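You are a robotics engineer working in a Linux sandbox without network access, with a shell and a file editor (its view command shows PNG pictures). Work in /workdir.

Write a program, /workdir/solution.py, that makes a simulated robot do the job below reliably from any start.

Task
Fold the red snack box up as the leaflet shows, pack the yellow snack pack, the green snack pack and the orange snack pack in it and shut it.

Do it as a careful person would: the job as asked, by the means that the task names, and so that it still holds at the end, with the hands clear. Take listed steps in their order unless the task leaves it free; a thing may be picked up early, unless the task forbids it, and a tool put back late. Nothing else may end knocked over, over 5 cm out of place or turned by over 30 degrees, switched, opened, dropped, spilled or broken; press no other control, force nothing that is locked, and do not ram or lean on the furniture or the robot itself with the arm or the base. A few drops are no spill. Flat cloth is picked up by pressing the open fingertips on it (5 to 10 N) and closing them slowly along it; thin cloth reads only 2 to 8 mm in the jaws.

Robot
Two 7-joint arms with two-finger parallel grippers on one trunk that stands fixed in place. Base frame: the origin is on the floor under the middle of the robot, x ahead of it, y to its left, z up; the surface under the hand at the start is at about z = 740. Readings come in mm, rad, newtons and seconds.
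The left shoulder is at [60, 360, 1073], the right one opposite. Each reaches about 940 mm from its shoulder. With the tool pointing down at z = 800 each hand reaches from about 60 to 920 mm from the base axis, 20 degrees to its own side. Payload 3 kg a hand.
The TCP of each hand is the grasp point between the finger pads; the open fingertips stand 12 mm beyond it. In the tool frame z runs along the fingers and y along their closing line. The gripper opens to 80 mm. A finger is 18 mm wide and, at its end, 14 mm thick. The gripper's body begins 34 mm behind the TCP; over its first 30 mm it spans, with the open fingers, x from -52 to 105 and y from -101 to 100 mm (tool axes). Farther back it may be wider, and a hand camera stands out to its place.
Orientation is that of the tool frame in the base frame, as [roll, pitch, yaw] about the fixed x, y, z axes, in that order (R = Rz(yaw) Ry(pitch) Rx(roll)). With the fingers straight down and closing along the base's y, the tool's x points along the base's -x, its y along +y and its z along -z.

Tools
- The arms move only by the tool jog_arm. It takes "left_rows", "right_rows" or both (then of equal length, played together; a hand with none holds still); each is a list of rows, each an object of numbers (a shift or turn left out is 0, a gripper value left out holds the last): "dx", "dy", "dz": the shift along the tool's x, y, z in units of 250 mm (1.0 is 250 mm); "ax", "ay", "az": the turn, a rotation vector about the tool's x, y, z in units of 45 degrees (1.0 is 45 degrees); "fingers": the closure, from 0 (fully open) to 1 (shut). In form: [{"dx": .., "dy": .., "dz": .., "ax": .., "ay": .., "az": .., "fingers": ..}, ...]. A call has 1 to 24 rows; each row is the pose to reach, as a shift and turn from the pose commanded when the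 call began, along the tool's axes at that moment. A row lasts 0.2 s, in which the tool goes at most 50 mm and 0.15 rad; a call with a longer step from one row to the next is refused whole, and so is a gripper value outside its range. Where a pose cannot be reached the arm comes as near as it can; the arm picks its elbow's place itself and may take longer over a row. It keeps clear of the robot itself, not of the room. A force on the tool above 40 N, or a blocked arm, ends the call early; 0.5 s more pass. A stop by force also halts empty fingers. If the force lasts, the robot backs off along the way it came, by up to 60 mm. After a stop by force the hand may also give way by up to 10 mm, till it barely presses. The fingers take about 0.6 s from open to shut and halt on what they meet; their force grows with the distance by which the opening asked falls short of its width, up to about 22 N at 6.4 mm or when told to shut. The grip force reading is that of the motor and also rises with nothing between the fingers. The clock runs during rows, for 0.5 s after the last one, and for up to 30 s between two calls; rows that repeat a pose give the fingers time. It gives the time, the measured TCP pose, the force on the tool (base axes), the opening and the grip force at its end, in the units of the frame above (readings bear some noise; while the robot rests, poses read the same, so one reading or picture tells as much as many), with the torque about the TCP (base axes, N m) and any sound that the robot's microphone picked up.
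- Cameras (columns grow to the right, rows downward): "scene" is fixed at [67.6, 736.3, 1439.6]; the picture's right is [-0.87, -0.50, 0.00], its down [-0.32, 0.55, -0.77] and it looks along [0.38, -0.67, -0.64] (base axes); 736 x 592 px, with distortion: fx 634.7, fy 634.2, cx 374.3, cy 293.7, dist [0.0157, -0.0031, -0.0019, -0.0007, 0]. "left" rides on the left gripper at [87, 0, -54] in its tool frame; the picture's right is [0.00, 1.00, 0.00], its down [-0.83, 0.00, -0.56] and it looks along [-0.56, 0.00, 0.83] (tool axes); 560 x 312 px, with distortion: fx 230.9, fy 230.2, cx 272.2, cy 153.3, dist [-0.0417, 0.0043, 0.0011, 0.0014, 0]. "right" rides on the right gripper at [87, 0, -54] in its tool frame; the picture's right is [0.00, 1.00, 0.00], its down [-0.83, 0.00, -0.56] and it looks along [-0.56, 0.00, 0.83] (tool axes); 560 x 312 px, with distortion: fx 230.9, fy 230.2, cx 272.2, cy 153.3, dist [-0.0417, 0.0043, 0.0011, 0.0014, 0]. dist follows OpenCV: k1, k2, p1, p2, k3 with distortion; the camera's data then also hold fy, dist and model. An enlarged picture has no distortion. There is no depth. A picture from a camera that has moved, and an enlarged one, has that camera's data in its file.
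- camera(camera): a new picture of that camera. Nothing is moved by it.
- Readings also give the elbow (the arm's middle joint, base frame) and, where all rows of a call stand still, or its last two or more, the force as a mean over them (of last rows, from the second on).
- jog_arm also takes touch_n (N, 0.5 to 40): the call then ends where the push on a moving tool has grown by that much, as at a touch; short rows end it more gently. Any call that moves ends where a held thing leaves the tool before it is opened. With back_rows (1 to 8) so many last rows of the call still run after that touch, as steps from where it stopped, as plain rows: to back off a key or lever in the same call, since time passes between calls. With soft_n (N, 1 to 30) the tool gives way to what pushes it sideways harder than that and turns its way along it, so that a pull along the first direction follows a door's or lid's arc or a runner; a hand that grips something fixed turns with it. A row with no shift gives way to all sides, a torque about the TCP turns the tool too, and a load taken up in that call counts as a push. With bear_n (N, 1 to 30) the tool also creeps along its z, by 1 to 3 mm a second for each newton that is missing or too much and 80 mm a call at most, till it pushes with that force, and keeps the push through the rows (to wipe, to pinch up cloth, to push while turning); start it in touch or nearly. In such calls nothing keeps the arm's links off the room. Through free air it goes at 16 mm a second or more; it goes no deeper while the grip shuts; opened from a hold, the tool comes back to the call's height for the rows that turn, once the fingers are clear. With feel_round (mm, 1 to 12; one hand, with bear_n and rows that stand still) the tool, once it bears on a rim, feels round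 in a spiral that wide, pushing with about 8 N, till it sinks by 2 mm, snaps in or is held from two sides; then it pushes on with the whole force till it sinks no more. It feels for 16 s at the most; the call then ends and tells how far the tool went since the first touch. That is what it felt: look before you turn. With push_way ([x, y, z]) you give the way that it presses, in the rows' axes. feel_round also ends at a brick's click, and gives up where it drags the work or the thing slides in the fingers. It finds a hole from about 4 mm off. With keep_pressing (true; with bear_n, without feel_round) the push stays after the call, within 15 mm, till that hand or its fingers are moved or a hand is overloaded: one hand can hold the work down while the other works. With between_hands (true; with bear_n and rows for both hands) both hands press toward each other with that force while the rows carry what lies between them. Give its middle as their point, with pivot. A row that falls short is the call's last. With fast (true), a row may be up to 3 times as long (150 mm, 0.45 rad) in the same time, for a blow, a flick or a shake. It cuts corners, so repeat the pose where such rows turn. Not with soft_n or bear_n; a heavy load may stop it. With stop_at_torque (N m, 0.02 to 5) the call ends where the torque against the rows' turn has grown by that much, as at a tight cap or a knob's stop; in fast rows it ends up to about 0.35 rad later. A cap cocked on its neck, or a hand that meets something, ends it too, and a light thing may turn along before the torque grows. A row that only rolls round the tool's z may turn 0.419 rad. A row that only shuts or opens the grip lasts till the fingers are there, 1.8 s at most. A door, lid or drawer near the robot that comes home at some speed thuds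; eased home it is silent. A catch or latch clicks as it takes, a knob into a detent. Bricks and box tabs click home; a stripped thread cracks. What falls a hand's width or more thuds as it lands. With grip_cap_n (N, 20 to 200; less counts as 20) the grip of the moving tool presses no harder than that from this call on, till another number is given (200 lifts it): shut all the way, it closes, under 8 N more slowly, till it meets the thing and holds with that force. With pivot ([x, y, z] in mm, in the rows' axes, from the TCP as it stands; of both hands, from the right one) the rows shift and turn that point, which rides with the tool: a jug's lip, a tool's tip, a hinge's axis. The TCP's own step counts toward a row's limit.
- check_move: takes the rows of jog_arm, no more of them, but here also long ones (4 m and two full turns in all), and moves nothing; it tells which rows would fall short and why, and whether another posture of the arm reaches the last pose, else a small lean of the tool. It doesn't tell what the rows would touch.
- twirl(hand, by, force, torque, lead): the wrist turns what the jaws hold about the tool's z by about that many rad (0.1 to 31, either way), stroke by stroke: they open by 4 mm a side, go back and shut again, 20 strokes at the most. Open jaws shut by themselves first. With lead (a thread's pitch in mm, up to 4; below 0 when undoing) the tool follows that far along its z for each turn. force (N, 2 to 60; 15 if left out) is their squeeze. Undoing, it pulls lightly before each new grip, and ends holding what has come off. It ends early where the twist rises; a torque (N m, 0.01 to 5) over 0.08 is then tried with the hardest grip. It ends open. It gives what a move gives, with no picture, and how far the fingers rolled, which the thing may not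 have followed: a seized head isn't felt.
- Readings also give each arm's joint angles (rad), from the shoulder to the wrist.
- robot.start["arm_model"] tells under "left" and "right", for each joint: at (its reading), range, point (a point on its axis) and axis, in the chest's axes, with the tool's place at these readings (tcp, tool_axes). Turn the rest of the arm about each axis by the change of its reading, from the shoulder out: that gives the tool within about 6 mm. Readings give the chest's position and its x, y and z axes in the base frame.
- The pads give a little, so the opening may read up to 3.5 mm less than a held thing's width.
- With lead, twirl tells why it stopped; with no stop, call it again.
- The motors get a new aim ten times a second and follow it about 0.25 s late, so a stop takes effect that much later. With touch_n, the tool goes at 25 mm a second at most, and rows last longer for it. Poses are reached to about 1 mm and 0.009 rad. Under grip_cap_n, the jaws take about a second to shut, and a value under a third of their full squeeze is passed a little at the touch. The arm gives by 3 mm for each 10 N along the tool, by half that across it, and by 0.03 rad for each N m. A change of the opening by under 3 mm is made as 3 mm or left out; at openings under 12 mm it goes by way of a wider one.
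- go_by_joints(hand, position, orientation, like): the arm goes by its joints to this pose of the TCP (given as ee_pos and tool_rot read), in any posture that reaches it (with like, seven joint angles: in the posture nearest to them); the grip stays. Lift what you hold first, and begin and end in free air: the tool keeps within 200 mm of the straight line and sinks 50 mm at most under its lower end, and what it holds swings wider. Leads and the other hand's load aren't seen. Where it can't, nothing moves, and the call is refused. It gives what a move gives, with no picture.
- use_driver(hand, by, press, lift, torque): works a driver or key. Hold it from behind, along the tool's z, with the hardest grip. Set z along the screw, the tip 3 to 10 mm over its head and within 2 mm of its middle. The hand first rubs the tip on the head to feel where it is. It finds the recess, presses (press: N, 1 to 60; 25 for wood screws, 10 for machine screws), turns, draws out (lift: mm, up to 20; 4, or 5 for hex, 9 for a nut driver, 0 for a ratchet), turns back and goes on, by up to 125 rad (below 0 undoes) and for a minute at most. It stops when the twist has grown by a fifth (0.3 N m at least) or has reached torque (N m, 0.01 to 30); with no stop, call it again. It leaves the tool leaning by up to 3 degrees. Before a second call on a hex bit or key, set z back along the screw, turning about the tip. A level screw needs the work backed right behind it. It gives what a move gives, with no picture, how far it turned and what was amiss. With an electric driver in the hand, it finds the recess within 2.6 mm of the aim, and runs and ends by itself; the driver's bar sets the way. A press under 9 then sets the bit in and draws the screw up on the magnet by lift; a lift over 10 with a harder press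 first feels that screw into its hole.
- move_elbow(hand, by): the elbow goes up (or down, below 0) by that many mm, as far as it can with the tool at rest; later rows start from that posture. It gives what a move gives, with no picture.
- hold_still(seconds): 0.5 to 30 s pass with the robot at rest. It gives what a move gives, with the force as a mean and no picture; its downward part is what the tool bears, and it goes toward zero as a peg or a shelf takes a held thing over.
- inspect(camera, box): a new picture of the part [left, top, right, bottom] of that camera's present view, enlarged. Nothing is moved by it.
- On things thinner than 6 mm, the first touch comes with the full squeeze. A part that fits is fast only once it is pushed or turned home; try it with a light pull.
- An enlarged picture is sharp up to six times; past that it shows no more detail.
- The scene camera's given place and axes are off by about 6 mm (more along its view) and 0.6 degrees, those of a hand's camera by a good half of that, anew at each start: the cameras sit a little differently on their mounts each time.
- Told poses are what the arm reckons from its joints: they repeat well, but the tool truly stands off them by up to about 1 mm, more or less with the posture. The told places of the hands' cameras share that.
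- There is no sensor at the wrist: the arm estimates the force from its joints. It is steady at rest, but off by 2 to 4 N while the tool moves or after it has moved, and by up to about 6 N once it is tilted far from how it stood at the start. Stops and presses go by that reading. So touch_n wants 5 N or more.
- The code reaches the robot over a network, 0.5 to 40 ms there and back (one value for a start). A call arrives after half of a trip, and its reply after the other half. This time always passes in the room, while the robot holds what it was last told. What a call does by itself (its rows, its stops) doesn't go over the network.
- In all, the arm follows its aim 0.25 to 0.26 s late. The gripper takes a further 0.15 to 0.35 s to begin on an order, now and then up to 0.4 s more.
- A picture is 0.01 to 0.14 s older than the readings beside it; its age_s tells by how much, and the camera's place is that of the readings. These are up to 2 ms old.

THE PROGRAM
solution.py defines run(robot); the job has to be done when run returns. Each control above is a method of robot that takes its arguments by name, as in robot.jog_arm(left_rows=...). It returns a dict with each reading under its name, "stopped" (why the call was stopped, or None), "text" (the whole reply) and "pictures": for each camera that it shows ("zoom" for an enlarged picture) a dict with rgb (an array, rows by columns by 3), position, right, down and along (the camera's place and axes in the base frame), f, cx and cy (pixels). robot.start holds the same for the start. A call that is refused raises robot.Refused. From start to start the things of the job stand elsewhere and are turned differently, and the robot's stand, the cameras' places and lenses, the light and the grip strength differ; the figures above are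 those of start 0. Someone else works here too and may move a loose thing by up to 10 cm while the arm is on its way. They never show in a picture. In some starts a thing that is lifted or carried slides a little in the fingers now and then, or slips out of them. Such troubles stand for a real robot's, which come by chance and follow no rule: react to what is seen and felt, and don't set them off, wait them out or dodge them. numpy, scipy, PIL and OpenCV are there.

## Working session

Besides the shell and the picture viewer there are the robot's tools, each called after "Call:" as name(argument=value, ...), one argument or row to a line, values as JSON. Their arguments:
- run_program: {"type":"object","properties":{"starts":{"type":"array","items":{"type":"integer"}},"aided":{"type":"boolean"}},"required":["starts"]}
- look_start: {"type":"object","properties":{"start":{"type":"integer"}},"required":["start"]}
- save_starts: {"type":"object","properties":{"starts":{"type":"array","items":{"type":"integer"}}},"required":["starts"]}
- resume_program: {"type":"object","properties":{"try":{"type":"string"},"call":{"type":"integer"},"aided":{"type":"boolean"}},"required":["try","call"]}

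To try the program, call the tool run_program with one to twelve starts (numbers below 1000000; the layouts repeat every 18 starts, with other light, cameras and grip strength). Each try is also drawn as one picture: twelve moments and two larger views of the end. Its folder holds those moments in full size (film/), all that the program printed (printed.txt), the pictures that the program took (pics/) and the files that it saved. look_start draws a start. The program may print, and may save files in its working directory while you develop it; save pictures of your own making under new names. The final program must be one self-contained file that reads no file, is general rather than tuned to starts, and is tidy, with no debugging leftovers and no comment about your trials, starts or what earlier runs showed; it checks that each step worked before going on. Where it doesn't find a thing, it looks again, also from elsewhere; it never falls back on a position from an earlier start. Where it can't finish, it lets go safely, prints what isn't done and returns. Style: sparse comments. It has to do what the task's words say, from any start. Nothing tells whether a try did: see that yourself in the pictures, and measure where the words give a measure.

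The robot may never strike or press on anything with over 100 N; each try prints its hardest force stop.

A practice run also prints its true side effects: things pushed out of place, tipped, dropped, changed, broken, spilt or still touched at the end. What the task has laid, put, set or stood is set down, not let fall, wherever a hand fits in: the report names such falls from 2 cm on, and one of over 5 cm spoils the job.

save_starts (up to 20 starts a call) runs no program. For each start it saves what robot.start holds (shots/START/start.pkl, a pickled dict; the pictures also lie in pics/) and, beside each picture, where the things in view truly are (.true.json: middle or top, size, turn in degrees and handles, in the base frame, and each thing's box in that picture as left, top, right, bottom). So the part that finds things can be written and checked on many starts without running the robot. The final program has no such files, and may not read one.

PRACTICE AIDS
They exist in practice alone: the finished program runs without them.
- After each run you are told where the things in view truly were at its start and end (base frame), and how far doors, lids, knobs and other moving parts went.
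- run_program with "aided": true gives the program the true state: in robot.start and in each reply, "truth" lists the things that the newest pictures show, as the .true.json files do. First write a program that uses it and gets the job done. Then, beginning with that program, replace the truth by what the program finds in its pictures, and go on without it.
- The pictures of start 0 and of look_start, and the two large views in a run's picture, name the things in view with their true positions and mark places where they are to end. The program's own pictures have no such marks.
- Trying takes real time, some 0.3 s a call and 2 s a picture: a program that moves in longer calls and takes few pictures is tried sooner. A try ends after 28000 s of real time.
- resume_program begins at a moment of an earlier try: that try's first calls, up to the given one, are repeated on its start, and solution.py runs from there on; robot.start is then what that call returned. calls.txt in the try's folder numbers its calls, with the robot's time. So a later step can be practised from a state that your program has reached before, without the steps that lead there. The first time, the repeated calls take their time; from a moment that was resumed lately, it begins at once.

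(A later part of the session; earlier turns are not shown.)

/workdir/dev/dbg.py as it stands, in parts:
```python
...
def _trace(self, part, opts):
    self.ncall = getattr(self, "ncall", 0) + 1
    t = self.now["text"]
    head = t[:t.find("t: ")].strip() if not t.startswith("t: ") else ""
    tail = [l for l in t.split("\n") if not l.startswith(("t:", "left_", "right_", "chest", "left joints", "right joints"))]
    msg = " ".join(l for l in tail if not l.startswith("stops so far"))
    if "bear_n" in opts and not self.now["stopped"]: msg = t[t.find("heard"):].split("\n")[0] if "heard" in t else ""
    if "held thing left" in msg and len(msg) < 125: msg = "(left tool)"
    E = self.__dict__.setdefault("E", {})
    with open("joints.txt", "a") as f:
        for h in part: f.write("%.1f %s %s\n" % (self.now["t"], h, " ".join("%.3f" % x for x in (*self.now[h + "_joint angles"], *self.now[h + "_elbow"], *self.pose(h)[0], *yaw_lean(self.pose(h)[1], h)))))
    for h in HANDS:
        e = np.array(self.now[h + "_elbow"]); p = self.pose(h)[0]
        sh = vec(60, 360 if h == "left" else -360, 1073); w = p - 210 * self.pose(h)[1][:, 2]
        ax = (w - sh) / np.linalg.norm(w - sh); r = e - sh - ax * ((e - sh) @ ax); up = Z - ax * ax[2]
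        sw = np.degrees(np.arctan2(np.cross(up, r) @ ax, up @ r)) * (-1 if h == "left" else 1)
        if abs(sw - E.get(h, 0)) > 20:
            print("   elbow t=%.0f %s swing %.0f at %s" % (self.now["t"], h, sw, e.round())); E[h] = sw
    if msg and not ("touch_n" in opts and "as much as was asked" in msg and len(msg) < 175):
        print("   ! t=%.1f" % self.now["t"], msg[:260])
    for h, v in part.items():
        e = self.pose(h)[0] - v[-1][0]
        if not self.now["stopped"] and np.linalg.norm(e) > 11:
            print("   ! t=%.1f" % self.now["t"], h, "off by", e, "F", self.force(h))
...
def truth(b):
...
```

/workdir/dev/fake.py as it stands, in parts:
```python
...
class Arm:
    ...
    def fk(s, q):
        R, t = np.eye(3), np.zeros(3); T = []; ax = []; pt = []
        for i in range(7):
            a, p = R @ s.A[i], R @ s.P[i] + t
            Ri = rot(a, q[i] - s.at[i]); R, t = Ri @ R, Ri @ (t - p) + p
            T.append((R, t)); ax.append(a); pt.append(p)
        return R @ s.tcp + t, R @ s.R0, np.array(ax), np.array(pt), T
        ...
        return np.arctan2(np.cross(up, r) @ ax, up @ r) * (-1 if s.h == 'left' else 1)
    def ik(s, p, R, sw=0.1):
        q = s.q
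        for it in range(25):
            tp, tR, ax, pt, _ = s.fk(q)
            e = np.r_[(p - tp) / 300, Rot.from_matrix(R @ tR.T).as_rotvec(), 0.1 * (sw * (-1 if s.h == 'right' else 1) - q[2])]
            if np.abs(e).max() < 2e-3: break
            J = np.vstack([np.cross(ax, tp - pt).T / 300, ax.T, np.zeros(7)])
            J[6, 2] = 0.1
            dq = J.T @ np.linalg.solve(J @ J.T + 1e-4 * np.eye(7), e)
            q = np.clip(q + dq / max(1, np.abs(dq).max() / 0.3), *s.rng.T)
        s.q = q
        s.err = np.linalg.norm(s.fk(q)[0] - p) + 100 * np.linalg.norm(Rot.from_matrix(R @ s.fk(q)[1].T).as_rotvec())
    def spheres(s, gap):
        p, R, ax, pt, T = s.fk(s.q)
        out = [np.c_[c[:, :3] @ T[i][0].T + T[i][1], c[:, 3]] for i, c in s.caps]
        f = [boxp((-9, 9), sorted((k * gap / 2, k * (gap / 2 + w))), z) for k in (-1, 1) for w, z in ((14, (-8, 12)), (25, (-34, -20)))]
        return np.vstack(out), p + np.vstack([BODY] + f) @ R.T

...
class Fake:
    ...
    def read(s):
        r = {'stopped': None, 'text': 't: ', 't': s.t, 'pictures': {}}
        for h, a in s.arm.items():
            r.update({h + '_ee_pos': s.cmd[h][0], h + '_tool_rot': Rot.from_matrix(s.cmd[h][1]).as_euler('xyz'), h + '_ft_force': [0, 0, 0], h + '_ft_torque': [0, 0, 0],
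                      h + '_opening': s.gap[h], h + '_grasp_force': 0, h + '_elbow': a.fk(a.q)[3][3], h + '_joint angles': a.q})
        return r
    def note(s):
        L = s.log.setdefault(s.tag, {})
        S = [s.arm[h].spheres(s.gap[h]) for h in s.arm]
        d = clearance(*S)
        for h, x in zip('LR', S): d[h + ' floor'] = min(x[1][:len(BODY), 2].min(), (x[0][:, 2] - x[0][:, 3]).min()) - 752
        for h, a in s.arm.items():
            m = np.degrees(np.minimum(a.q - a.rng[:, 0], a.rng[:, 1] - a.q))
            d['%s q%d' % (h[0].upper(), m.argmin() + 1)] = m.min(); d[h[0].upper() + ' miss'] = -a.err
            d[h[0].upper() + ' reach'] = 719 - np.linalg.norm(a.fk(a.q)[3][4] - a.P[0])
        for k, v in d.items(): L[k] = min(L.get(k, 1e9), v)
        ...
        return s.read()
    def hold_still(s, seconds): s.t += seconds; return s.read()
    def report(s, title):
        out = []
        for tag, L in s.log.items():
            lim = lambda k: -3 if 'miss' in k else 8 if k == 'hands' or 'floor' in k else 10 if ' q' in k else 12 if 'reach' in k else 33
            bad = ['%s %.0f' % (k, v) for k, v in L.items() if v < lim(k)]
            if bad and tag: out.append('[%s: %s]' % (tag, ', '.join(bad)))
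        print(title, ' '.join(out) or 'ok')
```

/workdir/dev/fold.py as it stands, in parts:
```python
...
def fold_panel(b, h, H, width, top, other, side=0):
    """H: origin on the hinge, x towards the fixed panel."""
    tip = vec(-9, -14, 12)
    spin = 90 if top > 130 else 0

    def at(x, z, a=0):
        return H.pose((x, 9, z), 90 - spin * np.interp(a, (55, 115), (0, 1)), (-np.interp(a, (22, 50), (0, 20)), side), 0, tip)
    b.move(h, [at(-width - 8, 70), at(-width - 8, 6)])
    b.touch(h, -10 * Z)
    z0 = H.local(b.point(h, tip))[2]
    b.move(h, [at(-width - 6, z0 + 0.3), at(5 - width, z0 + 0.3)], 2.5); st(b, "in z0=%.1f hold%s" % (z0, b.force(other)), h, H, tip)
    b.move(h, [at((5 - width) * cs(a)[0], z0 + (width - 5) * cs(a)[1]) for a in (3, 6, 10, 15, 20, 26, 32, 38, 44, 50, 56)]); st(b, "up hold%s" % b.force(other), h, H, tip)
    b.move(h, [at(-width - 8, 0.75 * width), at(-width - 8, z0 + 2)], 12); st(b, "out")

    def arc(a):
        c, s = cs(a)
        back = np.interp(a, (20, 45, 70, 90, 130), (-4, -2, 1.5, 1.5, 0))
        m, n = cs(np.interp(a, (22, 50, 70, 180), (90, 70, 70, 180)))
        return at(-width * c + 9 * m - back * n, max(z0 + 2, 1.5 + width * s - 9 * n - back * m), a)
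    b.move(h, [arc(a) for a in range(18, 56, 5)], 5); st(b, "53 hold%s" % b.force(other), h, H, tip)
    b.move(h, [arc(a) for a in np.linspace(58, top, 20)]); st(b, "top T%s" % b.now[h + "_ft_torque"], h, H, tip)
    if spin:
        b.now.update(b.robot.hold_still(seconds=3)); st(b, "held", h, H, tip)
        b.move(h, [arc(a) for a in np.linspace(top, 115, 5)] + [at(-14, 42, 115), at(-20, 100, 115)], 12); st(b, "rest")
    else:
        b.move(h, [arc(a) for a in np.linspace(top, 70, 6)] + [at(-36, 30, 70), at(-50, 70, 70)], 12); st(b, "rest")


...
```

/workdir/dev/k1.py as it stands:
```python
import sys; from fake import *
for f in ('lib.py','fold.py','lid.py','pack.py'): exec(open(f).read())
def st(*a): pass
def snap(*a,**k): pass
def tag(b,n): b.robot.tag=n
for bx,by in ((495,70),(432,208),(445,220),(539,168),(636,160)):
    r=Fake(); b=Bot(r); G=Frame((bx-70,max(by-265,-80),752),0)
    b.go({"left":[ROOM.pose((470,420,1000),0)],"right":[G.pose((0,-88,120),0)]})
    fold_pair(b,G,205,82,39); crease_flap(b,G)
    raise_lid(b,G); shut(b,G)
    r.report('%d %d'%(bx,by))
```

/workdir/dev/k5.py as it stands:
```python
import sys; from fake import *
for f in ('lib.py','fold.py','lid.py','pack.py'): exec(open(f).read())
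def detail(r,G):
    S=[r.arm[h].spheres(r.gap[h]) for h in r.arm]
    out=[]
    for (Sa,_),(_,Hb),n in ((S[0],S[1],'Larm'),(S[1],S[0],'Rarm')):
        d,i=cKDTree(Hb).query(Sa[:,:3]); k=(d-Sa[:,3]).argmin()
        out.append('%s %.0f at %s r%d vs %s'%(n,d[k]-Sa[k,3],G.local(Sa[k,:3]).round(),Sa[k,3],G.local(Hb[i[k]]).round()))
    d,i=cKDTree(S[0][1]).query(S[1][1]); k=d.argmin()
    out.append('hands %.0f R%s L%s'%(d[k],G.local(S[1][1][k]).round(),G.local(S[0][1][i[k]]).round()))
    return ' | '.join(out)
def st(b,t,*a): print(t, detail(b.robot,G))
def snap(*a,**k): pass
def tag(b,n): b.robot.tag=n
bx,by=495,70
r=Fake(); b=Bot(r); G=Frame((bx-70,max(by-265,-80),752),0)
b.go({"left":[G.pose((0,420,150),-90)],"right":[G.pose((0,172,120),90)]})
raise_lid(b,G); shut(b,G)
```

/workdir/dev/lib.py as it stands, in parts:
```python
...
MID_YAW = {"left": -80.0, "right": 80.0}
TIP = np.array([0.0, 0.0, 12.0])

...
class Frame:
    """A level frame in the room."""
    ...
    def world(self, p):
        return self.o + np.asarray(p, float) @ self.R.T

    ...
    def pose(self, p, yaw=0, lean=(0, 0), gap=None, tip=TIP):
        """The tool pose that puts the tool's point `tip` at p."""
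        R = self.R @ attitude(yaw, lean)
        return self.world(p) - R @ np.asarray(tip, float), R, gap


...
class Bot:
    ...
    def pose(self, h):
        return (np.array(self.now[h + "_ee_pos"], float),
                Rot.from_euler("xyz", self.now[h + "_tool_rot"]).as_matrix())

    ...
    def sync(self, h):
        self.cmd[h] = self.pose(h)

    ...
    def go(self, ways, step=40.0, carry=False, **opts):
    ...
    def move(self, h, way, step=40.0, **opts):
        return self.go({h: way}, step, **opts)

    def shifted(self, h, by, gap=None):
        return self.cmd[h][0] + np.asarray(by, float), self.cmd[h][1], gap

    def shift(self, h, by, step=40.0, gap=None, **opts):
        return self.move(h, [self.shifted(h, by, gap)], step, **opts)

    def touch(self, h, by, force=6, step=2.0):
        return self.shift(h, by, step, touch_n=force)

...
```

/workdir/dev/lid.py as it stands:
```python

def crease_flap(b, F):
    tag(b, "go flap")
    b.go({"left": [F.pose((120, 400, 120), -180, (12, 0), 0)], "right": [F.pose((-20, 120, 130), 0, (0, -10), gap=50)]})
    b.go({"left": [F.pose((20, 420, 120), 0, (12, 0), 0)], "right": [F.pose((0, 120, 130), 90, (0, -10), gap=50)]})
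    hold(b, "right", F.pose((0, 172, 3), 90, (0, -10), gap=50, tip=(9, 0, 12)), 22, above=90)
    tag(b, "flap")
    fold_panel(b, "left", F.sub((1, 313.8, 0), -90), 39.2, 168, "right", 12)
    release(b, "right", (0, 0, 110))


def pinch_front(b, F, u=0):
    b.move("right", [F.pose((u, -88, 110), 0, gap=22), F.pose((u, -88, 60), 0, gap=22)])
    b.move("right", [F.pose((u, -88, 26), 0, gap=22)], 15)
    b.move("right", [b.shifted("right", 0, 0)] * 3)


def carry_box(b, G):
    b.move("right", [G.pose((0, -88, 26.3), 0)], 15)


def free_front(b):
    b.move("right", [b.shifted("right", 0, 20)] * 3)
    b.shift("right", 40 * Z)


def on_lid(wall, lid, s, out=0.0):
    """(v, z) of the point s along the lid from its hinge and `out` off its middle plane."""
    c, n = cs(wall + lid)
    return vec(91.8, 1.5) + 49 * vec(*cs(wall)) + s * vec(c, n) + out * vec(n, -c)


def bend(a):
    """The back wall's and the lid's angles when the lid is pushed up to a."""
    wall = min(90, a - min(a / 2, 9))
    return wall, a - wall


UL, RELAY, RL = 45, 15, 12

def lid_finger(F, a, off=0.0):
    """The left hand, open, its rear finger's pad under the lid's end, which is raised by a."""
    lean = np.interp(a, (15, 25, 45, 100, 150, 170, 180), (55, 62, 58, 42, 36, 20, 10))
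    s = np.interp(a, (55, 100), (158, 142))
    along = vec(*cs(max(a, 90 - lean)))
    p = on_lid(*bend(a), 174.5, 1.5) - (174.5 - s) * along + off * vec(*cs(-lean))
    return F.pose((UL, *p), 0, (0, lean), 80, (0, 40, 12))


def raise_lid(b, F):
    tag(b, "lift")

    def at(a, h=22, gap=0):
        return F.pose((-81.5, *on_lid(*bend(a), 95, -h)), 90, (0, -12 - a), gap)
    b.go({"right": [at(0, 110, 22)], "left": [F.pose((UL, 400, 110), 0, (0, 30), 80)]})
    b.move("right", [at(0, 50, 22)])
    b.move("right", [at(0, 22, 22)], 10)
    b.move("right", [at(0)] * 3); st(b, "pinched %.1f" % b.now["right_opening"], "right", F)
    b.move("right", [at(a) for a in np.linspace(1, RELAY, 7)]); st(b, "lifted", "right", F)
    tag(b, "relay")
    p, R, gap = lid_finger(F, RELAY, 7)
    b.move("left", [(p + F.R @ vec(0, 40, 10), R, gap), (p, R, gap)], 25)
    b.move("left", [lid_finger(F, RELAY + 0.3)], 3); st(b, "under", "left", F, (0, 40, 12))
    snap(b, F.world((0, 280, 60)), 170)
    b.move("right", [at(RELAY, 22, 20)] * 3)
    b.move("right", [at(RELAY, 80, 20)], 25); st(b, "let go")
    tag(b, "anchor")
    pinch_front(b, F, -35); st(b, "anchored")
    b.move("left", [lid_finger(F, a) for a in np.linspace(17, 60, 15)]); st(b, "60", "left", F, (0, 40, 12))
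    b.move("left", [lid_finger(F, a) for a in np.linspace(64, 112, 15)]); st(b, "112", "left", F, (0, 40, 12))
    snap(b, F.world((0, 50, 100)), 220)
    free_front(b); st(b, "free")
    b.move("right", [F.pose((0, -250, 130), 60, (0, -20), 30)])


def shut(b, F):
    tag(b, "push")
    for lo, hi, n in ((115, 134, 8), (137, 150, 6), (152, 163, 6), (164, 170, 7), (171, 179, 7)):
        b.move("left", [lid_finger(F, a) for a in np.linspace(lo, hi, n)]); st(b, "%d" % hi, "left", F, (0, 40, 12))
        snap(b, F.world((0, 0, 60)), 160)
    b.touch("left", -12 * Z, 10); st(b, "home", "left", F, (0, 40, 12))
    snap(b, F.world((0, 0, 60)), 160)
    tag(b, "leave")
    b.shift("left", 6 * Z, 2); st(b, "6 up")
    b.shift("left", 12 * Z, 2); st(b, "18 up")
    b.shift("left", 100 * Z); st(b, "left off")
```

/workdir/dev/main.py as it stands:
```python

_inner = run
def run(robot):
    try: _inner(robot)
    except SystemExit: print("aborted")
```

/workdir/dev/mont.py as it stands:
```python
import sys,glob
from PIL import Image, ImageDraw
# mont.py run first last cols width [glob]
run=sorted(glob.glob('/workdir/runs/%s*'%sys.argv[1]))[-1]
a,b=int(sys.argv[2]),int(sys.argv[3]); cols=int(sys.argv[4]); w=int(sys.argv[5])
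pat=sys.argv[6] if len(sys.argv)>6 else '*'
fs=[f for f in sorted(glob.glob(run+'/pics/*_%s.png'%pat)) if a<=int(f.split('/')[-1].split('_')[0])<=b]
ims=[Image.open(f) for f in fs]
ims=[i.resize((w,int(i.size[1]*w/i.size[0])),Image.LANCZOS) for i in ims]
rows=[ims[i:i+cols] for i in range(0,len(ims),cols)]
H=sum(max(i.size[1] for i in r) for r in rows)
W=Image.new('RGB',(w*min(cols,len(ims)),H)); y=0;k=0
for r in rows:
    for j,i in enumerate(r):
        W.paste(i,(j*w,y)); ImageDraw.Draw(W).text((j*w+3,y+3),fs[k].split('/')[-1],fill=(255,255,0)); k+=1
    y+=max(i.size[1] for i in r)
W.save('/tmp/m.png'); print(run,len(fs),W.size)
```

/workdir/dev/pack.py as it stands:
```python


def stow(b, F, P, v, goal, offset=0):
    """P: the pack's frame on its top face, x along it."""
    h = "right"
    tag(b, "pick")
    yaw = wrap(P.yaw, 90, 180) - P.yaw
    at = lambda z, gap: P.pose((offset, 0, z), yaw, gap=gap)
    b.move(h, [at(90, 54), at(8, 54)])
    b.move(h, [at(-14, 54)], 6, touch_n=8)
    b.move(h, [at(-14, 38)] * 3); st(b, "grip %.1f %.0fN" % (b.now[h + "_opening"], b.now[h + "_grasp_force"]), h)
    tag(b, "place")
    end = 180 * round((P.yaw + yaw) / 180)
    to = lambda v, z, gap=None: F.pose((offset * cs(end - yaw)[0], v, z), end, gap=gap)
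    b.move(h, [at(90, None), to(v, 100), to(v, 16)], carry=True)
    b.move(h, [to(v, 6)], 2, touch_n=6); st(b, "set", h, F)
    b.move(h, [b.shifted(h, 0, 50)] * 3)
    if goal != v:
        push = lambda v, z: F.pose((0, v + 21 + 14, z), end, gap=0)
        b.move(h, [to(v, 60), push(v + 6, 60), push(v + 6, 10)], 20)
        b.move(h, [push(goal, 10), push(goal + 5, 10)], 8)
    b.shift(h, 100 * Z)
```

```bash
cd /workdir/dev && python3 - <<'E'
s=open('fake.py').read()
a=s.index("    def ik(s, p, R, sw=0.1):"); c=s.index("    def spheres")
s=s[:a]+'''    def ik(s, p, R, sw=None):
        q = s.q; lo, hi = s.rng.T
        for it in range(60):
            tp, tR, ax, pt, _ = s.fk(q)
            e = np.r_[(p - tp) / 300, Rot.from_matrix(R @ tR.T).as_rotvec()]
            if np.abs(e).max() < 1e-3: break
            J = np.vstack([np.cross(ax, tp - pt).T / 300, ax.T])
            dq = J.T @ np.linalg.solve(J @ J.T + 1e-4 * np.eye(6), e)
            stuck = ((q >= hi) & (dq > 0)) | ((q <= lo) & (dq < 0))
            if stuck.any():
                J = J * ~stuck; dq = J.T @ np.linalg.solve(J @ J.T + 1e-4 * np.eye(6), e)
            q = np.clip(q + dq / max(1, np.abs(dq).max() / 0.08), lo, hi)
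        s.q = q
        s.err = np.linalg.norm(s.fk(q)[0] - p) + 100 * np.linalg.norm(Rot.from_matrix(R @ s.fk(q)[1].T).as_rotvec())
'''+s[c:]
s=s.replace("            d[h[0].upper() + ' reach']","            pt = a.fk(a.q)[3]; d[h[0].upper() + ' out'] = 480 - abs(pt[3][1]); d[h[0].upper() + ' swing'] = 45 - abs(np.degrees(a.swing(pt)))\n            d[h[0].upper() + ' reach']")
s=s.replace("lim = lambda k: -3 if 'miss' in k else","lim = lambda k: -3 if 'miss' in k else 0 if 'out' in k or 'swing' in k else")
s=s.replace("    def hold_still(","""    def go_by_joints(s, hand, position, orientation, like):
        a = s.arm[hand]; s.cmd[hand] = np.array(position), Rot.from_euler('xyz', orientation).as_matrix()
        a.q = np.array(like, float); a.ik(*s.cmd[hand]); a.ik(*s.cmd[hand]); s.note(); s.t += 3
        return s.read()
    def hold_still(""")
open('fake.py','w').write(s)
s=open('lib.py').read()
s=s.replace('''    def shifted(self''','''    def straighten(self, h):
        """Brings the elbow back over the line from the shoulder to the wrist."""
        p, R = self.cmd[h]
        wrist = p - 210 * R[:, 2]
        swing = np.arctan2(wrist[1] - SHOULDER[h][1], wrist[0] - SHOULDER[h][0]) * (-1 if h == "left" else 1)
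        like = [swing, 0.2, 0.0, 2.3, 0.0, 0.7, self.now[h + "_joint angles"][6]]
        self.now.update(self.robot.go_by_joints(hand=h, position=list(p), orientation=list(Rot.from_matrix(R).as_euler("xyz")), like=like))
        self.sync(h)

    def shifted(self''').replace("TIP = np","SHOULDER = {\"left\": (60, 360), \"right\": (60, -360)}\nTIP = np")
open('lib.py','w').write(s)
s=open('lid.py').read()
s=s.replace("lean = np.interp(a, (15, 25, 45, 100, 150, 170, 180), (55, 62, 58, 42, 36, 20, 10))","lean = np.interp(a, (15, 25, 60, 112, 135, 180), (55, 62, 62, 58, 60, 20))")
s=s.replace('''    free_front(b); st(b, "free")
    b.move("right", [F.pose((0, -250, 130), 60, (0, -20), 30)])''','''    b.now.update(b.robot.hold_still(seconds=3))
    b.move("left", [lid_finger(F, a) for a in np.linspace(108, 62, 12)]); st(b, "62", "left", F, (0, 40, 12))
    free_front(b); st(b, "free")''')
a=s.index('def shut'); c=s.index("    for lo, hi, n in")
s=s[:a]+'''def shut(b, F):
    tag(b, "stop")
    S = lambda v, z, lean=42: F.pose((10, v, z), 90, (0, -lean), 70, (-9, 0, 12))
    b.move("right", [S(-110, 90, 20), S(-104, 47)])
    b.move("right", [S(-93.5, 47)], 5); st(b, "stop", "right", F)
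    tag(b, "push")
    b.move("left", [lid_finger(F, a) for a in np.linspace(66, 112, 12)]); st(b, "112", "left", F, (0, 40, 12))
    b.move("left", [lid_finger(F, a) for a in np.linspace(115, 155, 14)]); st(b, "155", "left", F, (0, 40, 12))
    snap(b, F.world((0, 0, 60)), 200)
    tag(b, "away")
    b.move("right", [S(-110, 50), S(-200, 70, 42)]); st(b, "away")
'''+s[c:].replace("((115, 134, 8), (137, 150, 6), (152, 163, 6),","((157, 163, 4),")
s=s.replace('''    b.move("right", [at(0, 50, 22)])''','''    b.straighten("left"); b.straighten("right")
    b.move("right", [at(0, 50, 22)])''')
open('lid.py','w').write(s)
k=open('k1.py').read()
k=k.replace("    raise_lid(b,G)","    tag(b,'drag3'); pinch_front(b,G); G=Frame((max(bx-70,min(bx+10,460)),G.o[1],752),0); carry_box(b,G); free_front(b)\n    raise_lid(b,G)").replace("    fold_pair","    b.straighten('left'); b.straighten('right'); fold_pair")
open('k1.py','w').write(k)
E
python3 k1.py
```

```text
495 70 [push: Rarm-Lhand 13] [away: Rarm-Lhand 28]
432 208 [flap: L q4 10] [push: Rarm-Lhand 13] [away: Rarm-Lhand 29]
445 220 [push: Rarm-Lhand 13] [away: Rarm-Lhand 29]
539 168 [push: Rarm-Lhand 13] [away: Rarm-Lhand 28]
636 160 [push: Rarm-Lhand 16] [away: Rarm-Lhand 30]
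```

```bash
cd /workdir/dev && sed -i 's/G=Frame((bx-70,max(by-265,-80),752),0)/G=Frame((460,-80,752),0)/' k5.py && python3 k5.py | cut -c1-260 | sed -n '7,14p'
```

```text
112 Larm 169 at [ 45. 148. 297.] r46 vs [ -7.  13. 138.] | Rarm 57 at [-35. -88. 245.] r50 vs [ 36. -10. 262.] | hands 64 R[ -7.  13. 138.] L[ 36.  47. 171.]
62 Larm 290 at [ 45. 311. 284.] r46 vs [ -7.  13. 138.] | Rarm 200 at [-35. -88. 245.] r50 vs [ 36. 151. 260.] | hands 187 R[ -7.  13. 138.] L[ 36. 158. 248.]
free Larm 274 at [ 45. 311. 284.] r46 vs [ -7.  13. 178.] | Rarm 201 at [-35. -88. 285.] r50 vs [ 36. 151. 260.] | hands 166 R[ -7.  13. 178.] L[ 36. 158. 248.]
stop Larm 393 at [ 45. 311. 284.] r46 vs [ 35. -92. 110.] | Rarm 261 at [  30. -161.  281.] r52 vs [ 36. 151. 260.] | hands 286 R[ 35. -92. 110.] L[ 36. 158. 248.]
112 Larm 259 at [ 45. 148. 297.] r46 vs [ 35. -92. 110.] | Rarm 100 at [  30. -161.  281.] r52 vs [ 36. -10. 262.] | hands 151 R[ 35. -92. 110.] L[ 36.  40. 183.]
155 Larm 144 at [ 45.  36. 251.] r46 vs [  35. -107.  126.] | Rarm 13 at [  30. -161.  281.] r52 vs [  28. -110.  241.] | hands 34 R[  35. -129.  151.] L[  36. -106.  175.]
away Larm 217 at [ 45.  36. 251.] r46 vs [  35. -199.  133.] | Rarm 118 at [  28. -267.  304.] r52 vs [  28. -110.  241.] | hands 102 R[  35. -199.  133.] L[  36. -106.  175.]
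163 Larm 190 at [ 45.  11. 241.] r46 vs [  35. -199.  133.] | Rarm 111 at [  28. -267.  304.] r52 vs [  28. -132.  212.] | hands 80 R[  35. -199.  133.] L[  36. -120.  148.]
```

```bash
cd /workdir/dev && python3 - <<'E'
s=open('lid.py').read()
s=s.replace("(15, 25, 60, 112, 135, 180), (55, 62, 62, 58, 60, 20))","(15, 25, 60, 112, 135, 155, 180), (55, 62, 62, 62, 66, 53, 24))")
s=s.replace('''    return F.pose((UL, *p), 0, (0, lean), 80, (0, 40, 12))''','''    if lean > 180 - a:
        return F.pose((UL, *on_lid(*bend(a), s - 14, 1.5)), 0, (0, lean), 80, (0, 54, 12))
    return F.pose((UL, *p), 0, (0, lean), 80, (0, 40, 12))''')
s=s.replace("F.pose((10, v, z), 90, (0, -lean), 70,","F.pose((0, v, z), 90, (0, -lean), 80,").replace("UL, RELAY, RL = 45","UL, RELAY, RL = 43").replace("(158, 142))","(158, 146))")
open('lid.py','w').write(s)
E
python3 k1.py
cat > e11.py <<'E'

def run(robot):
    b = Bot(robot)
    G = Frame((428, -80, 752), 0)
    raise_lid(b, G); shut(b, G)
    b.go({"right": [G.pose((40, -230, 200), 90)], "left": [G.pose((60, 450, 250), 0)]})
    b.now.update(robot.hold_still(seconds=5))
    snap(b, G.world((0, 0, 0)), 200); st(b, "end")
E
./build.sh lib.py dbg.py fold.py lid.py pack.py e11.py main.py
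```

```text
495 70 [push: Rarm-Lhand 29]
432 208 [flap: L q4 10] [push: Rarm-Lhand 29]
445 220 [push: Rarm-Lhand 29]
539 168 [push: Rarm-Lhand 28]
636 160 [push: Rarm-Lhand 31]
```

Call:
resume_program(
  try="045_start4",
  call=225,
  aided=true,
)

```text
start 4: the program ran to its end; ended at 514 s after 43 calls; force stops 0; side effects: none; picture: runs/047_start4/film.png
truly, at the start (base frame, mm): red snack box middle [495.0, 63.0, 753.0], turned 0.0 degrees; yellow snack pack middle [547.0, -252.0, 762.0], turned 86.0 degrees; red snack box inside top [495.0, 65.0, 755.0], turned 0.0 degrees; green snack pack middle [651.0, -264.0, 762.0], turned 78.0 degrees; orange snack pack middle [365.0, -304.0, 762.0], turned 155.0 degrees; red snack box left side middle [384.0, 63.0, 753.0], turned to 0.0 degrees (shut 90.0, open 0.0); order box board middle [495.0, 70.0, 746.0], turned -90.0 degrees; red snack box left back ear middle [384.0, 179.0, 753.0], turned to 0.0 degrees (shut 90.0, open 0.0); red snack box left front ear middle [384.0, -54.0, 753.0], turned to -0.0 degrees (shut 90.0, open 0.0); red snack box inner wall middle [495.0, -108.0, 753.0], turned to 0.0 degrees (shut 90.0, open 0.0); red snack box back wall middle [495.0, 180.0, 753.0], turned to -0.0 degrees (shut 90.0, open 0.0); red snack box front wall middle [495.0, -53.0, 753.0], turned to -0.0 degrees (shut 90.0, open 0.0); red snack box wall top middle [495.0, -81.0, 753.0], turned to -0.0 degrees (shut 90.0, open 0.0); red snack box right side middle [606.0, 64.0, 753.0], turned to 0.0 degrees (shut 90.0, open 0.0); red snack box left lid wing middle [394.0, 294.0, 753.0], turned to 0.0 degrees (shut 90.0, open 0.0); red snack box right back ear middle [606.0, 179.0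, 753.0], turned to 0.0 degrees (shut 90.0, open 0.0)
truly, at the end (base frame, mm): red snack box middle [429.0, -81.0, 753.0], turned -1.0 degrees; yellow snack pack middle [429.0, -123.0, 765.0], turned -2.0 degrees; red snack box inside top [429.0, -79.0, 755.0], turned -1.0 degrees; green snack pack middle [430.0, -81.0, 765.0], turned -2.0 degrees; orange snack pack middle [431.0, -34.0, 765.0], turned 178.0 degrees; red snack box wall top middle [427.0, -169.0, 802.0], turned to 92.5 degrees (shut 90.0, open 0.0); red snack box right front ear middle [484.0, -170.0, 778.0], turned to 89.6 degrees (shut 90.0, open 0.0); red snack box front wall middle [427.0, -172.0, 778.0], turned to 89.4 degrees (shut 90.0, open 0.0); red snack box inner wall middle [427.0, -165.0, 778.0], turned to 86.6 degrees (shut 90.0, open 0.0); red snack box left front ear middle [370.0, -168.0, 778.0], turned to 89.6 degrees (shut 90.0, open 0.0); red snack box right side middle [516.0, -83.0, 778.0], turned to 89.8 degrees (shut 90.0, open 0.0); red snack box lid flap middle [433.0, 80.0, 952.0], turned to 94.5 degrees (shut 90.0, open 0.0); red snack box left side middle [343.0, -79.0, 778.0], turned to 89.9 degrees (shut 90.0, open 0.0); red snack box lid middle [433.0, 75.0, 865.0], turned to 37.7 degrees (shut 90.0, open 0.0); red snack box right lid wing middle [513.0, 56.0, 874.0], turned to 93.8 degrees (shut 90.0, open 0.0); red snack box left lid wing middle [350.0, 60.0, 874.0], turned to 89.8 degrees (shut 90.0, open 0.0)
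truly, parts that move: red snack box left side turns from 90 (shut) to 0 (open) degrees: 0 at the start, 0 to 89.9 on the way, 89.9 at the end; red snack box left back ear turns from 90 (shut) to 0 (open) degrees: 0 at the start, 0 to 90 on the way, 89.1 at the end; red snack box left front ear turns from 90 (shut) to 0 (open) degrees: -0 at the start, -0 to 89.6 on the way, 89.6 at the end; red snack box inner wall turns from 90 (shut) to 0 (open) degrees: 0 at the start, 0 to 86.8 on the way, 86.6 at the end; red snack box back wall turns from 90 (shut) to 0 (open) degrees: -0 at the start, -0 to 90.5 on the way, 35.7 at the end; red snack box front wall turns from 90 (shut) to 0 (open) degrees: -0 at the start, -0 to 89.5 on the way, 89.4 at the end; red snack box wall top turns from 90 (shut) to 0 (open) degrees: -0 at the start, -0 to 93.7 on the way, 92.5 at the end; red snack box right side turns from 90 (shut) to 0 (open) degrees: 0 at the start, 0 to 89.9 on the way, 89.8 at the end
pinched 3.0 t=450 [-81.9 235.8  23.8] F[ 0.1 -0.7  0.3] box 427,-80,753 y0 t0 nS=90 nBE=89 fBE=89 nW=90 fW=94 FL=100
lifted t=452 [-81.5 225.7  53.7] F[-1.4  1.4  0.1] box 428,-80,753 y0 t0 BW=7 LID=8
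under t=454 [ 43.3 295.5  42.8] F[-1.6  0.1 -0.9] box 428,-80,754 y0 t0 
let go t=457 box 428,-81,754 y0 t0 fS=90
anchored t=464 box 428,-80,754 y0 t0 
60 t=467 [ 42.6 202.  174.2] F[ 0.2  1.8 -1.8] box 428,-80,754 y0 t0 BW=48 LID=13
112 t=470 [ 42.6  38.6 185.9] F[-1.2  2.2  0.3] box 428,-80,753 y0 t0 BW=90 LID=21
62 t=477 [ 42.3 195.7 177. ] F[ 0.   0.1 -0.6] box 428,-80,754 y0 t0 FW=90 WT=94 IW=87 BW=53 LID=9
free t=479 box 428,-80,753 y0 t0 
stop t=484 [  -1.4 -100.9   40.7] F[-1.7 -1.1 -0.5] box 428,-80,753 y0 t0 
112 t=487 [ 42.6  38.4 185.7] F[-2.6  0.5 -1.2] box 428,-80,753 y0 t0 BW=90 LID=21
   elbow t=491 left swing 21 at [ 285.  301. 1302.]
155 t=491 [ 43.4 -35.5 117.3] F[ 0.7 -0.9  1.3] box 429,-80,753 y-1 t0 LID=65
away t=492 box 429,-80,753 y-1 t0 
163 t=494 [ 42.8 -43.7  98.7] F[-0.9  0.3 -0.4] box 429,-80,753 y-1 t0 LID=73
170 t=496 [ 42.8 -48.9  81.6] F[-3.1  1.   1.7] box 429,-81,753 y-1 t0 nFE=90 LID=80
179 t=498 [ 42.5 -52.6  58.6] F[ 0.7 -0.2 -0.6] box 429,-81,753 y-1 t0 LID=89
home t=500 [ 42.7 -52.3  52.9] F[-2.  -0.9  2.4] box 429,-81,753 y-1 t0 LID=92
6 up t=501 box 429,-81,753 y-1 t0 
18 up t=503 box 429,-81,753 y-1 t0 LID=86
   elbow t=504 left swing -0 at [ 191.  219. 1337.]
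left off t=504 box 429,-81,753 y-1 t0 BW=65 LID=59
end t=514 box 429,-81,753 y-1 t0 nS=90 fS=90 nFE=90 fFE=90 nBE=89 fBE=88 FW=89 WT=92 IW=87 LID=38 nW=90 fW=94 FL=94 bw~36
```

```bash
cd /workdir
python3 dev/mont.py 047 0 400 4 450 zoom; tail -25 runs/047_start4/calls.txt
```

```text
/workdir/runs/047_start4 8 (1800, 720)
244 470.6 s inspect
245 474.1 s hold_still
246 477.0 s jog_arm
247 478.5 s jog_arm
248 479.3 s jog_arm
249 483.0 s jog_arm
250 484.1 s jog_arm
251 487.1 s jog_arm
252 491.1 s jog_arm
253 491.2 s inspect
254 492.5 s jog_arm
255 493.9 s jog_arm
256 493.9 s inspect
257 495.8 s jog_arm
258 495.8 s inspect
259 497.8 s jog_arm
260 497.8 s inspect
261 499.7 s jog_arm
262 499.8 s inspect
263 501.1 s jog_arm
264 502.8 s jog_arm
265 504.1 s jog_arm
266 508.1 s jog_arm
267 513.6 s hold_still
268 513.7 s inspect
```

View /tmp/m.png

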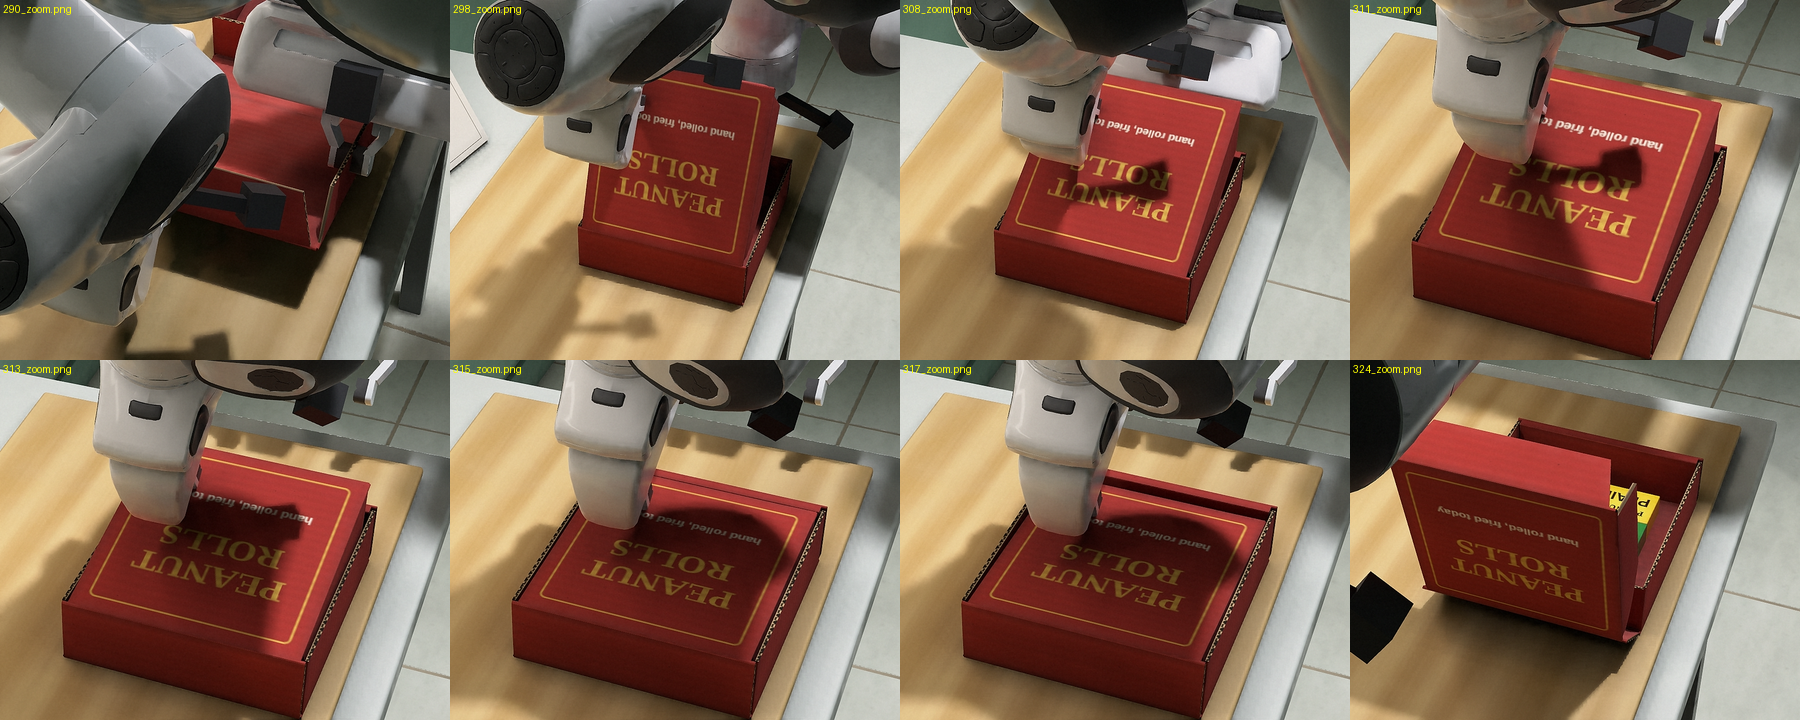

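```bash
cd /workdir/dev && cat > e12.py <<'E'

def say(b, t):
    x = b.now["text"]
    print(t, [l for l in x.split("\n") if not l.startswith(("t:", "left_", "right_", "chest", "left joints", "right joints", "stops so"))][:3])
    st(b, t, "left", G, (0, 54, 12))
    T = truth(b); print("   ", {k: (T[k]["now"], T[k]["centre"]) for k in ("lid", "lid flap", "back wall") if k in b.fresh})

G = Frame((428, -80, 752), 0)
def run(robot):
    b = Bot(robot)
    say(b, "start")
    b.shift("left", -3 * Z, 1); say(b, "3 down")
    b.now.update(robot.hold_still(seconds=5)); say(b, "held")
    b.touch("left", -14 * Z, 8); say(b, "touch")
    b.move("left", [b.shifted("left", 0)] * 15, bear_n=18, push_way=list(b.cmd["left"][1].T @ -Z)); say(b, "bear")
    snap(b, G.world((0, 0, 60)), 160)
    b.now.update(robot.hold_still(seconds=30)); say(b, "held")
    b.shift("left", 10 * Z, 2); b.sync("left"); say(b, "10 up")
    b.shift("left", 15 * Z, 2); say(b, "25 up")
    b.shift("left", 40 * Z, 4); say(b, "65 up")
    snap(b, G.world((0, 0, 60)), 160)
E
./build.sh lib.py dbg.py fold.py lid.py pack.py e12.py main.py
```

```text
(no output)
```

Call:
resume_program(
  try="047_start4",
  call=259,
  aided=true,
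)

```text
start 4: the program ran to its end; ended at 546 s after 11 calls; force stops 0; side effects: order lid is still touched; picture: runs/048_start4/film.png
truly, at the start (base frame, mm): red snack box middle [495.0, 63.0, 753.0], turned 0.0 degrees; yellow snack pack middle [547.0, -252.0, 762.0], turned 86.0 degrees; red snack box inside top [495.0, 65.0, 755.0], turned 0.0 degrees; green snack pack middle [651.0, -264.0, 762.0], turned 78.0 degrees; orange snack pack middle [365.0, -304.0, 762.0], turned 155.0 degrees; red snack box left side middle [384.0, 63.0, 753.0], turned to 0.0 degrees (shut 90.0, open 0.0); order box board middle [495.0, 70.0, 746.0], turned -90.0 degrees; red snack box left back ear middle [384.0, 179.0, 753.0], turned to 0.0 degrees (shut 90.0, open 0.0); red snack box left front ear middle [384.0, -54.0, 753.0], turned to -0.0 degrees (shut 90.0, open 0.0); red snack box inner wall middle [495.0, -108.0, 753.0], turned to 0.0 degrees (shut 90.0, open 0.0); red snack box back wall middle [495.0, 180.0, 753.0], turned to -0.0 degrees (shut 90.0, open 0.0); red snack box front wall middle [495.0, -53.0, 753.0], turned to -0.0 degrees (shut 90.0, open 0.0); red snack box wall top middle [495.0, -81.0, 753.0], turned to -0.0 degrees (shut 90.0, open 0.0); red snack box right side middle [606.0, 64.0, 753.0], turned to 0.0 degrees (shut 90.0, open 0.0); red snack box left lid wing middle [394.0, 294.0, 753.0], turned to 0.0 degrees (shut 90.0, open 0.0); red snack box right back ear middle [606.0, 179.0, 753.0], turned to 0.0 degrees (shut 90.0, open 0.0)
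truly, at the end (base frame, mm): red snack box middle [430.0, -81.0, 753.0], turned -1.0 degrees; red snack box lid flap middle [428.0, -151.0, 841.0], turned to 99.7 degrees (shut 90.0, open 0.0); red snack box wall top middle [427.0, -169.0, 802.0], turned to 92.5 degrees (shut 90.0, open 0.0); red snack box inner wall middle [427.0, -165.0, 778.0], turned to 86.6 degrees (shut 90.0, open 0.0); red snack box front wall middle [427.0, -173.0, 778.0], turned to 89.4 degrees (shut 90.0, open 0.0); red snack box right lid wing middle [511.0, -78.0, 815.0], turned to 93.1 degrees (shut 90.0, open 0.0); red snack box lid middle [430.0, -67.0, 832.0], turned to 74.9 degrees (shut 90.0, open 0.0); red snack box right side middle [516.0, -83.0, 778.0], turned to 89.8 degrees (shut 90.0, open 0.0); red snack box left front ear middle [370.0, -168.0, 778.0], turned to 89.6 degrees (shut 90.0, open 0.0); red snack box left lid wing middle [348.0, -74.0, 815.0], turned to 89.8 degrees (shut 90.0, open 0.0); red snack box left side middle [343.0, -79.0, 778.0], turned to 89.9 degrees (shut 90.0, open 0.0); red snack box right back ear middle [491.0, 6.0, 778.0], turned to 89.3 degrees (shut 90.0, open 0.0); red snack box back wall middle [432.0, 13.0, 778.0], turned to 85.3 degrees (shut 90.0, open 0.0); red snack box left back ear middle [373.0, 9.0, 778.0], turned to 89.3 degrees (shut 90.0, open 0.0); order box board middle [495.0, 70.0, 746.0], turned -90.0 degrees; order box leaflet middle [841.0, 19.0, 873.0], turned -101.0 degrees
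truly, parts that move: red snack box left side turns from 90 (shut) to 0 (open) degrees: 0 at the start, 0 to 89.9 on the way, 89.9 at the end; red snack box left back ear turns from 90 (shut) to 0 (open) degrees: 0 at the start, 0 to 90.1 on the way, 89.3 at the end; red snack box left front ear turns from 90 (shut) to 0 (open) degrees: -0 at the start, -0 to 89.6 on the way, 89.6 at the end; red snack box inner wall turns from 90 (shut) to 0 (open) degrees: 0 at the start, 0 to 86.6 on the way, 86.6 at the end; red snack box back wall turns from 90 (shut) to 0 (open) degrees: -0 at the start, -0 to 90.5 on the way, 85.3 at the end; red snack box front wall turns from 90 (shut) to 0 (open) degrees: -0 at the start, -0 to 89.4 on the way, 89.4 at the end; red snack box wall top turns from 90 (shut) to 0 (open) degrees: -0 at the start, -0 to 92.5 on the way, 92.5 at the end; red snack box right side turns from 90 (shut) to 0 (open) degrees: 0 at the start, 0 to 89.8 on the way, 89.8 at the end
start []
start t=498 [ 42.6 -39.9  52.8] F[ 0.7 -0.2 -0.6] box 429,-81,753 y-1 t0 nS=90 nBE=90 fBE=90 BW=90 LID=89 nW=90 fW=94 FL=100
    {'lid': (89.4, [429.0, -76.0, 803.0]), 'lid flap': (99.7, [427.0, -159.0, 783.0]), 'back wall': (90.5, [431.0, 11.0, 778.0])}
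3 down []
3 down t=499 [ 42.8 -39.5  49.7] F[-0.9 -0.4 -1. ] box 429,-81,753 y-1 t0 
    {'lid': (90.7, [429.0, -76.0, 801.0]), 'lid flap': (99.7, [427.0, -159.0, 779.0]), 'back wall': (90.5, [431.0, 11.0, 778.0])}
held []
held t=504 [ 42.8 -39.5  49.7] F[-0.4 -0.3 -1.2] box 429,-81,753 y-1 t0 
    {'lid': (90.7, [429.0, -76.0, 801.0]), 'lid flap': (99.7, [427.0, -159.0, 779.0]), 'back wall': (90.5, [431.0, 11.0, 778.0])}
touch ["stopped in row 6 (left hand): the force on the tool changed by as much as was asked; the commanded pose now lies on the row's line, as far along as the tool got"]
touch t=506 [ 42.6 -39.4  46.8] F[-1.8  2.4  1.5] box 429,-81,753 y-1 t0 LID=92
    {'lid': (92.3, [429.0, -76.0, 799.0]), 'lid flap': (99.3, [427.0, -158.0, 776.0]), 'back wall': (90.1, [431.0, 11.0, 778.0])}
bear []
bear t=510 [ 42.5 -39.1  44.5] F[-6.   2.3 18.3] box 429,-81,753 y-1 t0 
    {'lid': (91.9, [429.0, -76.0, 799.0]), 'lid flap': (100.5, [427.0, -158.0, 775.0]), 'back wall': (90.5, [431.0, 11.0, 778.0])}
held []
held t=540 [ 43.5 -39.2  44.4] F[-4.8  1.9 16.4] box 430,-81,753 y-1 t0 fS=90 nFE=90 FW=89 WT=92 IW=87 FL=103
    {'lid': (92.1, [430.0, -76.0, 799.0]), 'lid flap': (102.9, [428.0, -157.0, 775.0]), 'back wall': (90.5, [432.0, 11.0, 778.0])}
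10 up []
10 up t=542 [ 42.9 -40.   46.3] F[-0.5  0.1  2. ] box 430,-81,753 y-1 t0 
    {'lid': (92.1, [430.0, -76.0, 799.0]), 'lid flap': (102.5, [428.0, -157.0, 775.0]), 'back wall': (90.5, [432.0, 11.0, 778.0])}
25 up []
25 up t=544 [ 42.5 -39.8  60.2] F[-3.2 -3.2 -1.6] box 430,-81,753 y-1 t0 BW=89 LID=88 FL=100
    {'lid': (87.8, [430.0, -75.0, 808.0]), 'lid flap': (99.7, [428.0, -159.0, 793.0]), 'back wall': (88.7, [432.0, 11.0, 778.0])}
65 up []
65 up t=546 [ 42.9 -39.6 100.5] F[-0.1 -0.1 -2.1] box 430,-81,753 y-1 t0 BW=85 LID=75
    {'lid': (74.8, [430.0, -67.0, 832.0]), 'lid flap': (99.7, [428.0, -151.0, 841.0]), 'back wall': (85.3, [432.0, 13.0, 778.0])}
```

```bash
cd /workdir/dev
python3 - <<'E'
s=open('lid.py').read()
s=s.replace('39.2, 168, "right", 12)','39.2, FLAP_TOP, "right", 12)')
s=s.replace("def crease_flap","FLAP_TOP = 148\n\n\ndef crease_flap")
s=s.replace('''    b.move("right", [S(-110, 50), S(-200, 70, 42)]); st(b, "away")
    for lo, hi, n in ((157, 163, 4), (164, 170, 7), (171, 179, 7)):''','''    b.move("right", [S(-100, 50), S(-100, 62), S(-80, 60)], 8); st(b, "guide")
    for lo, hi, n in ((157, 163, 4), (164, 170, 7), (171, 179, 7)):
        if lo == 171: b.move("right", [S(-110, 60), S(-200, 70, 42)]); st(b, "away")''')
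s=s.replace('b.touch("left", -12 * Z, 10)','b.touch("left", -10 * Z, 8)').replace('''    b.shift("left", 100 * Z)''','''    b.shift("left", 30 * Z, 4); st(b, "48 up")
    b.shift("left", 70 * Z)''')
open('lid.py','w').write(s)
d=open('dbg.py').read()
d=d.replace('''    if msg and not (''','''    if "heard" in t: print("   HEARD", t[t.find("heard"):].split("\\n")[0]); msg = msg.replace("heard", "")
    if msg and not (''')
open('dbg.py','w').write(d)
E
cat > e11.py <<'E'

def run(robot):
    b = Bot(robot)
    G = Frame((428, -80, 752), 0)
    crease_flap(b, G)
    raise_lid(b, G); shut(b, G)
    b.now.update(robot.hold_still(seconds=5))
    snap(b, G.world((0, 0, 0)), 200); st(b, "end")
E
python3 k1.py; ./build.sh lib.py dbg.py fold.py lid.py pack.py e11.py main.py
```

```text
495 70 [push: Rarm-Lhand 29] [away: Rarm-Lhand 10, hands 2]
432 208 [flap: L q4 10] [push: Rarm-Lhand 29] [away: Rarm-Lhand 10, hands 2]
445 220 [push: Rarm-Lhand 29] [away: Rarm-Lhand 10, hands 2]
539 168 [push: Rarm-Lhand 28] [away: Rarm-Lhand 10, hands 2]
636 160 [push: Rarm-Lhand 31] [away: Rarm-Lhand 15, hands 2]
```

```bash
cd /workdir/dev && python3 - <<'E'
s=open('lid.py').read()
s=s.replace("S = lambda v, z, lean=42: F.pose((0, v, z)","S = lambda v, z, lean=42, u=0: F.pose((u, v, z)")
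s=s.replace('[S(-100, 50), S(-100, 62), S(-80, 60)], 8)','[S(-104, 50), S(-104, 62, u=-85), S(-80, 60, u=-85)], 12)').replace('[S(-110, 60), S(-200, 70, 42)]','[S(-110, 60, u=-85), S(-200, 70, u=-40)]')
open('lid.py','w').write(s)
E
python3 k1.py; ./build.sh lib.py dbg.py fold.py lid.py pack.py e11.py main.py
```

```text
495 70 [push: Rarm-Lhand 29]
432 208 [flap: L q4 10] [push: Rarm-Lhand 29]
445 220 [push: Rarm-Lhand 29]
539 168 [push: Rarm-Lhand 28]
636 160 [push: Rarm-Lhand 31]
```

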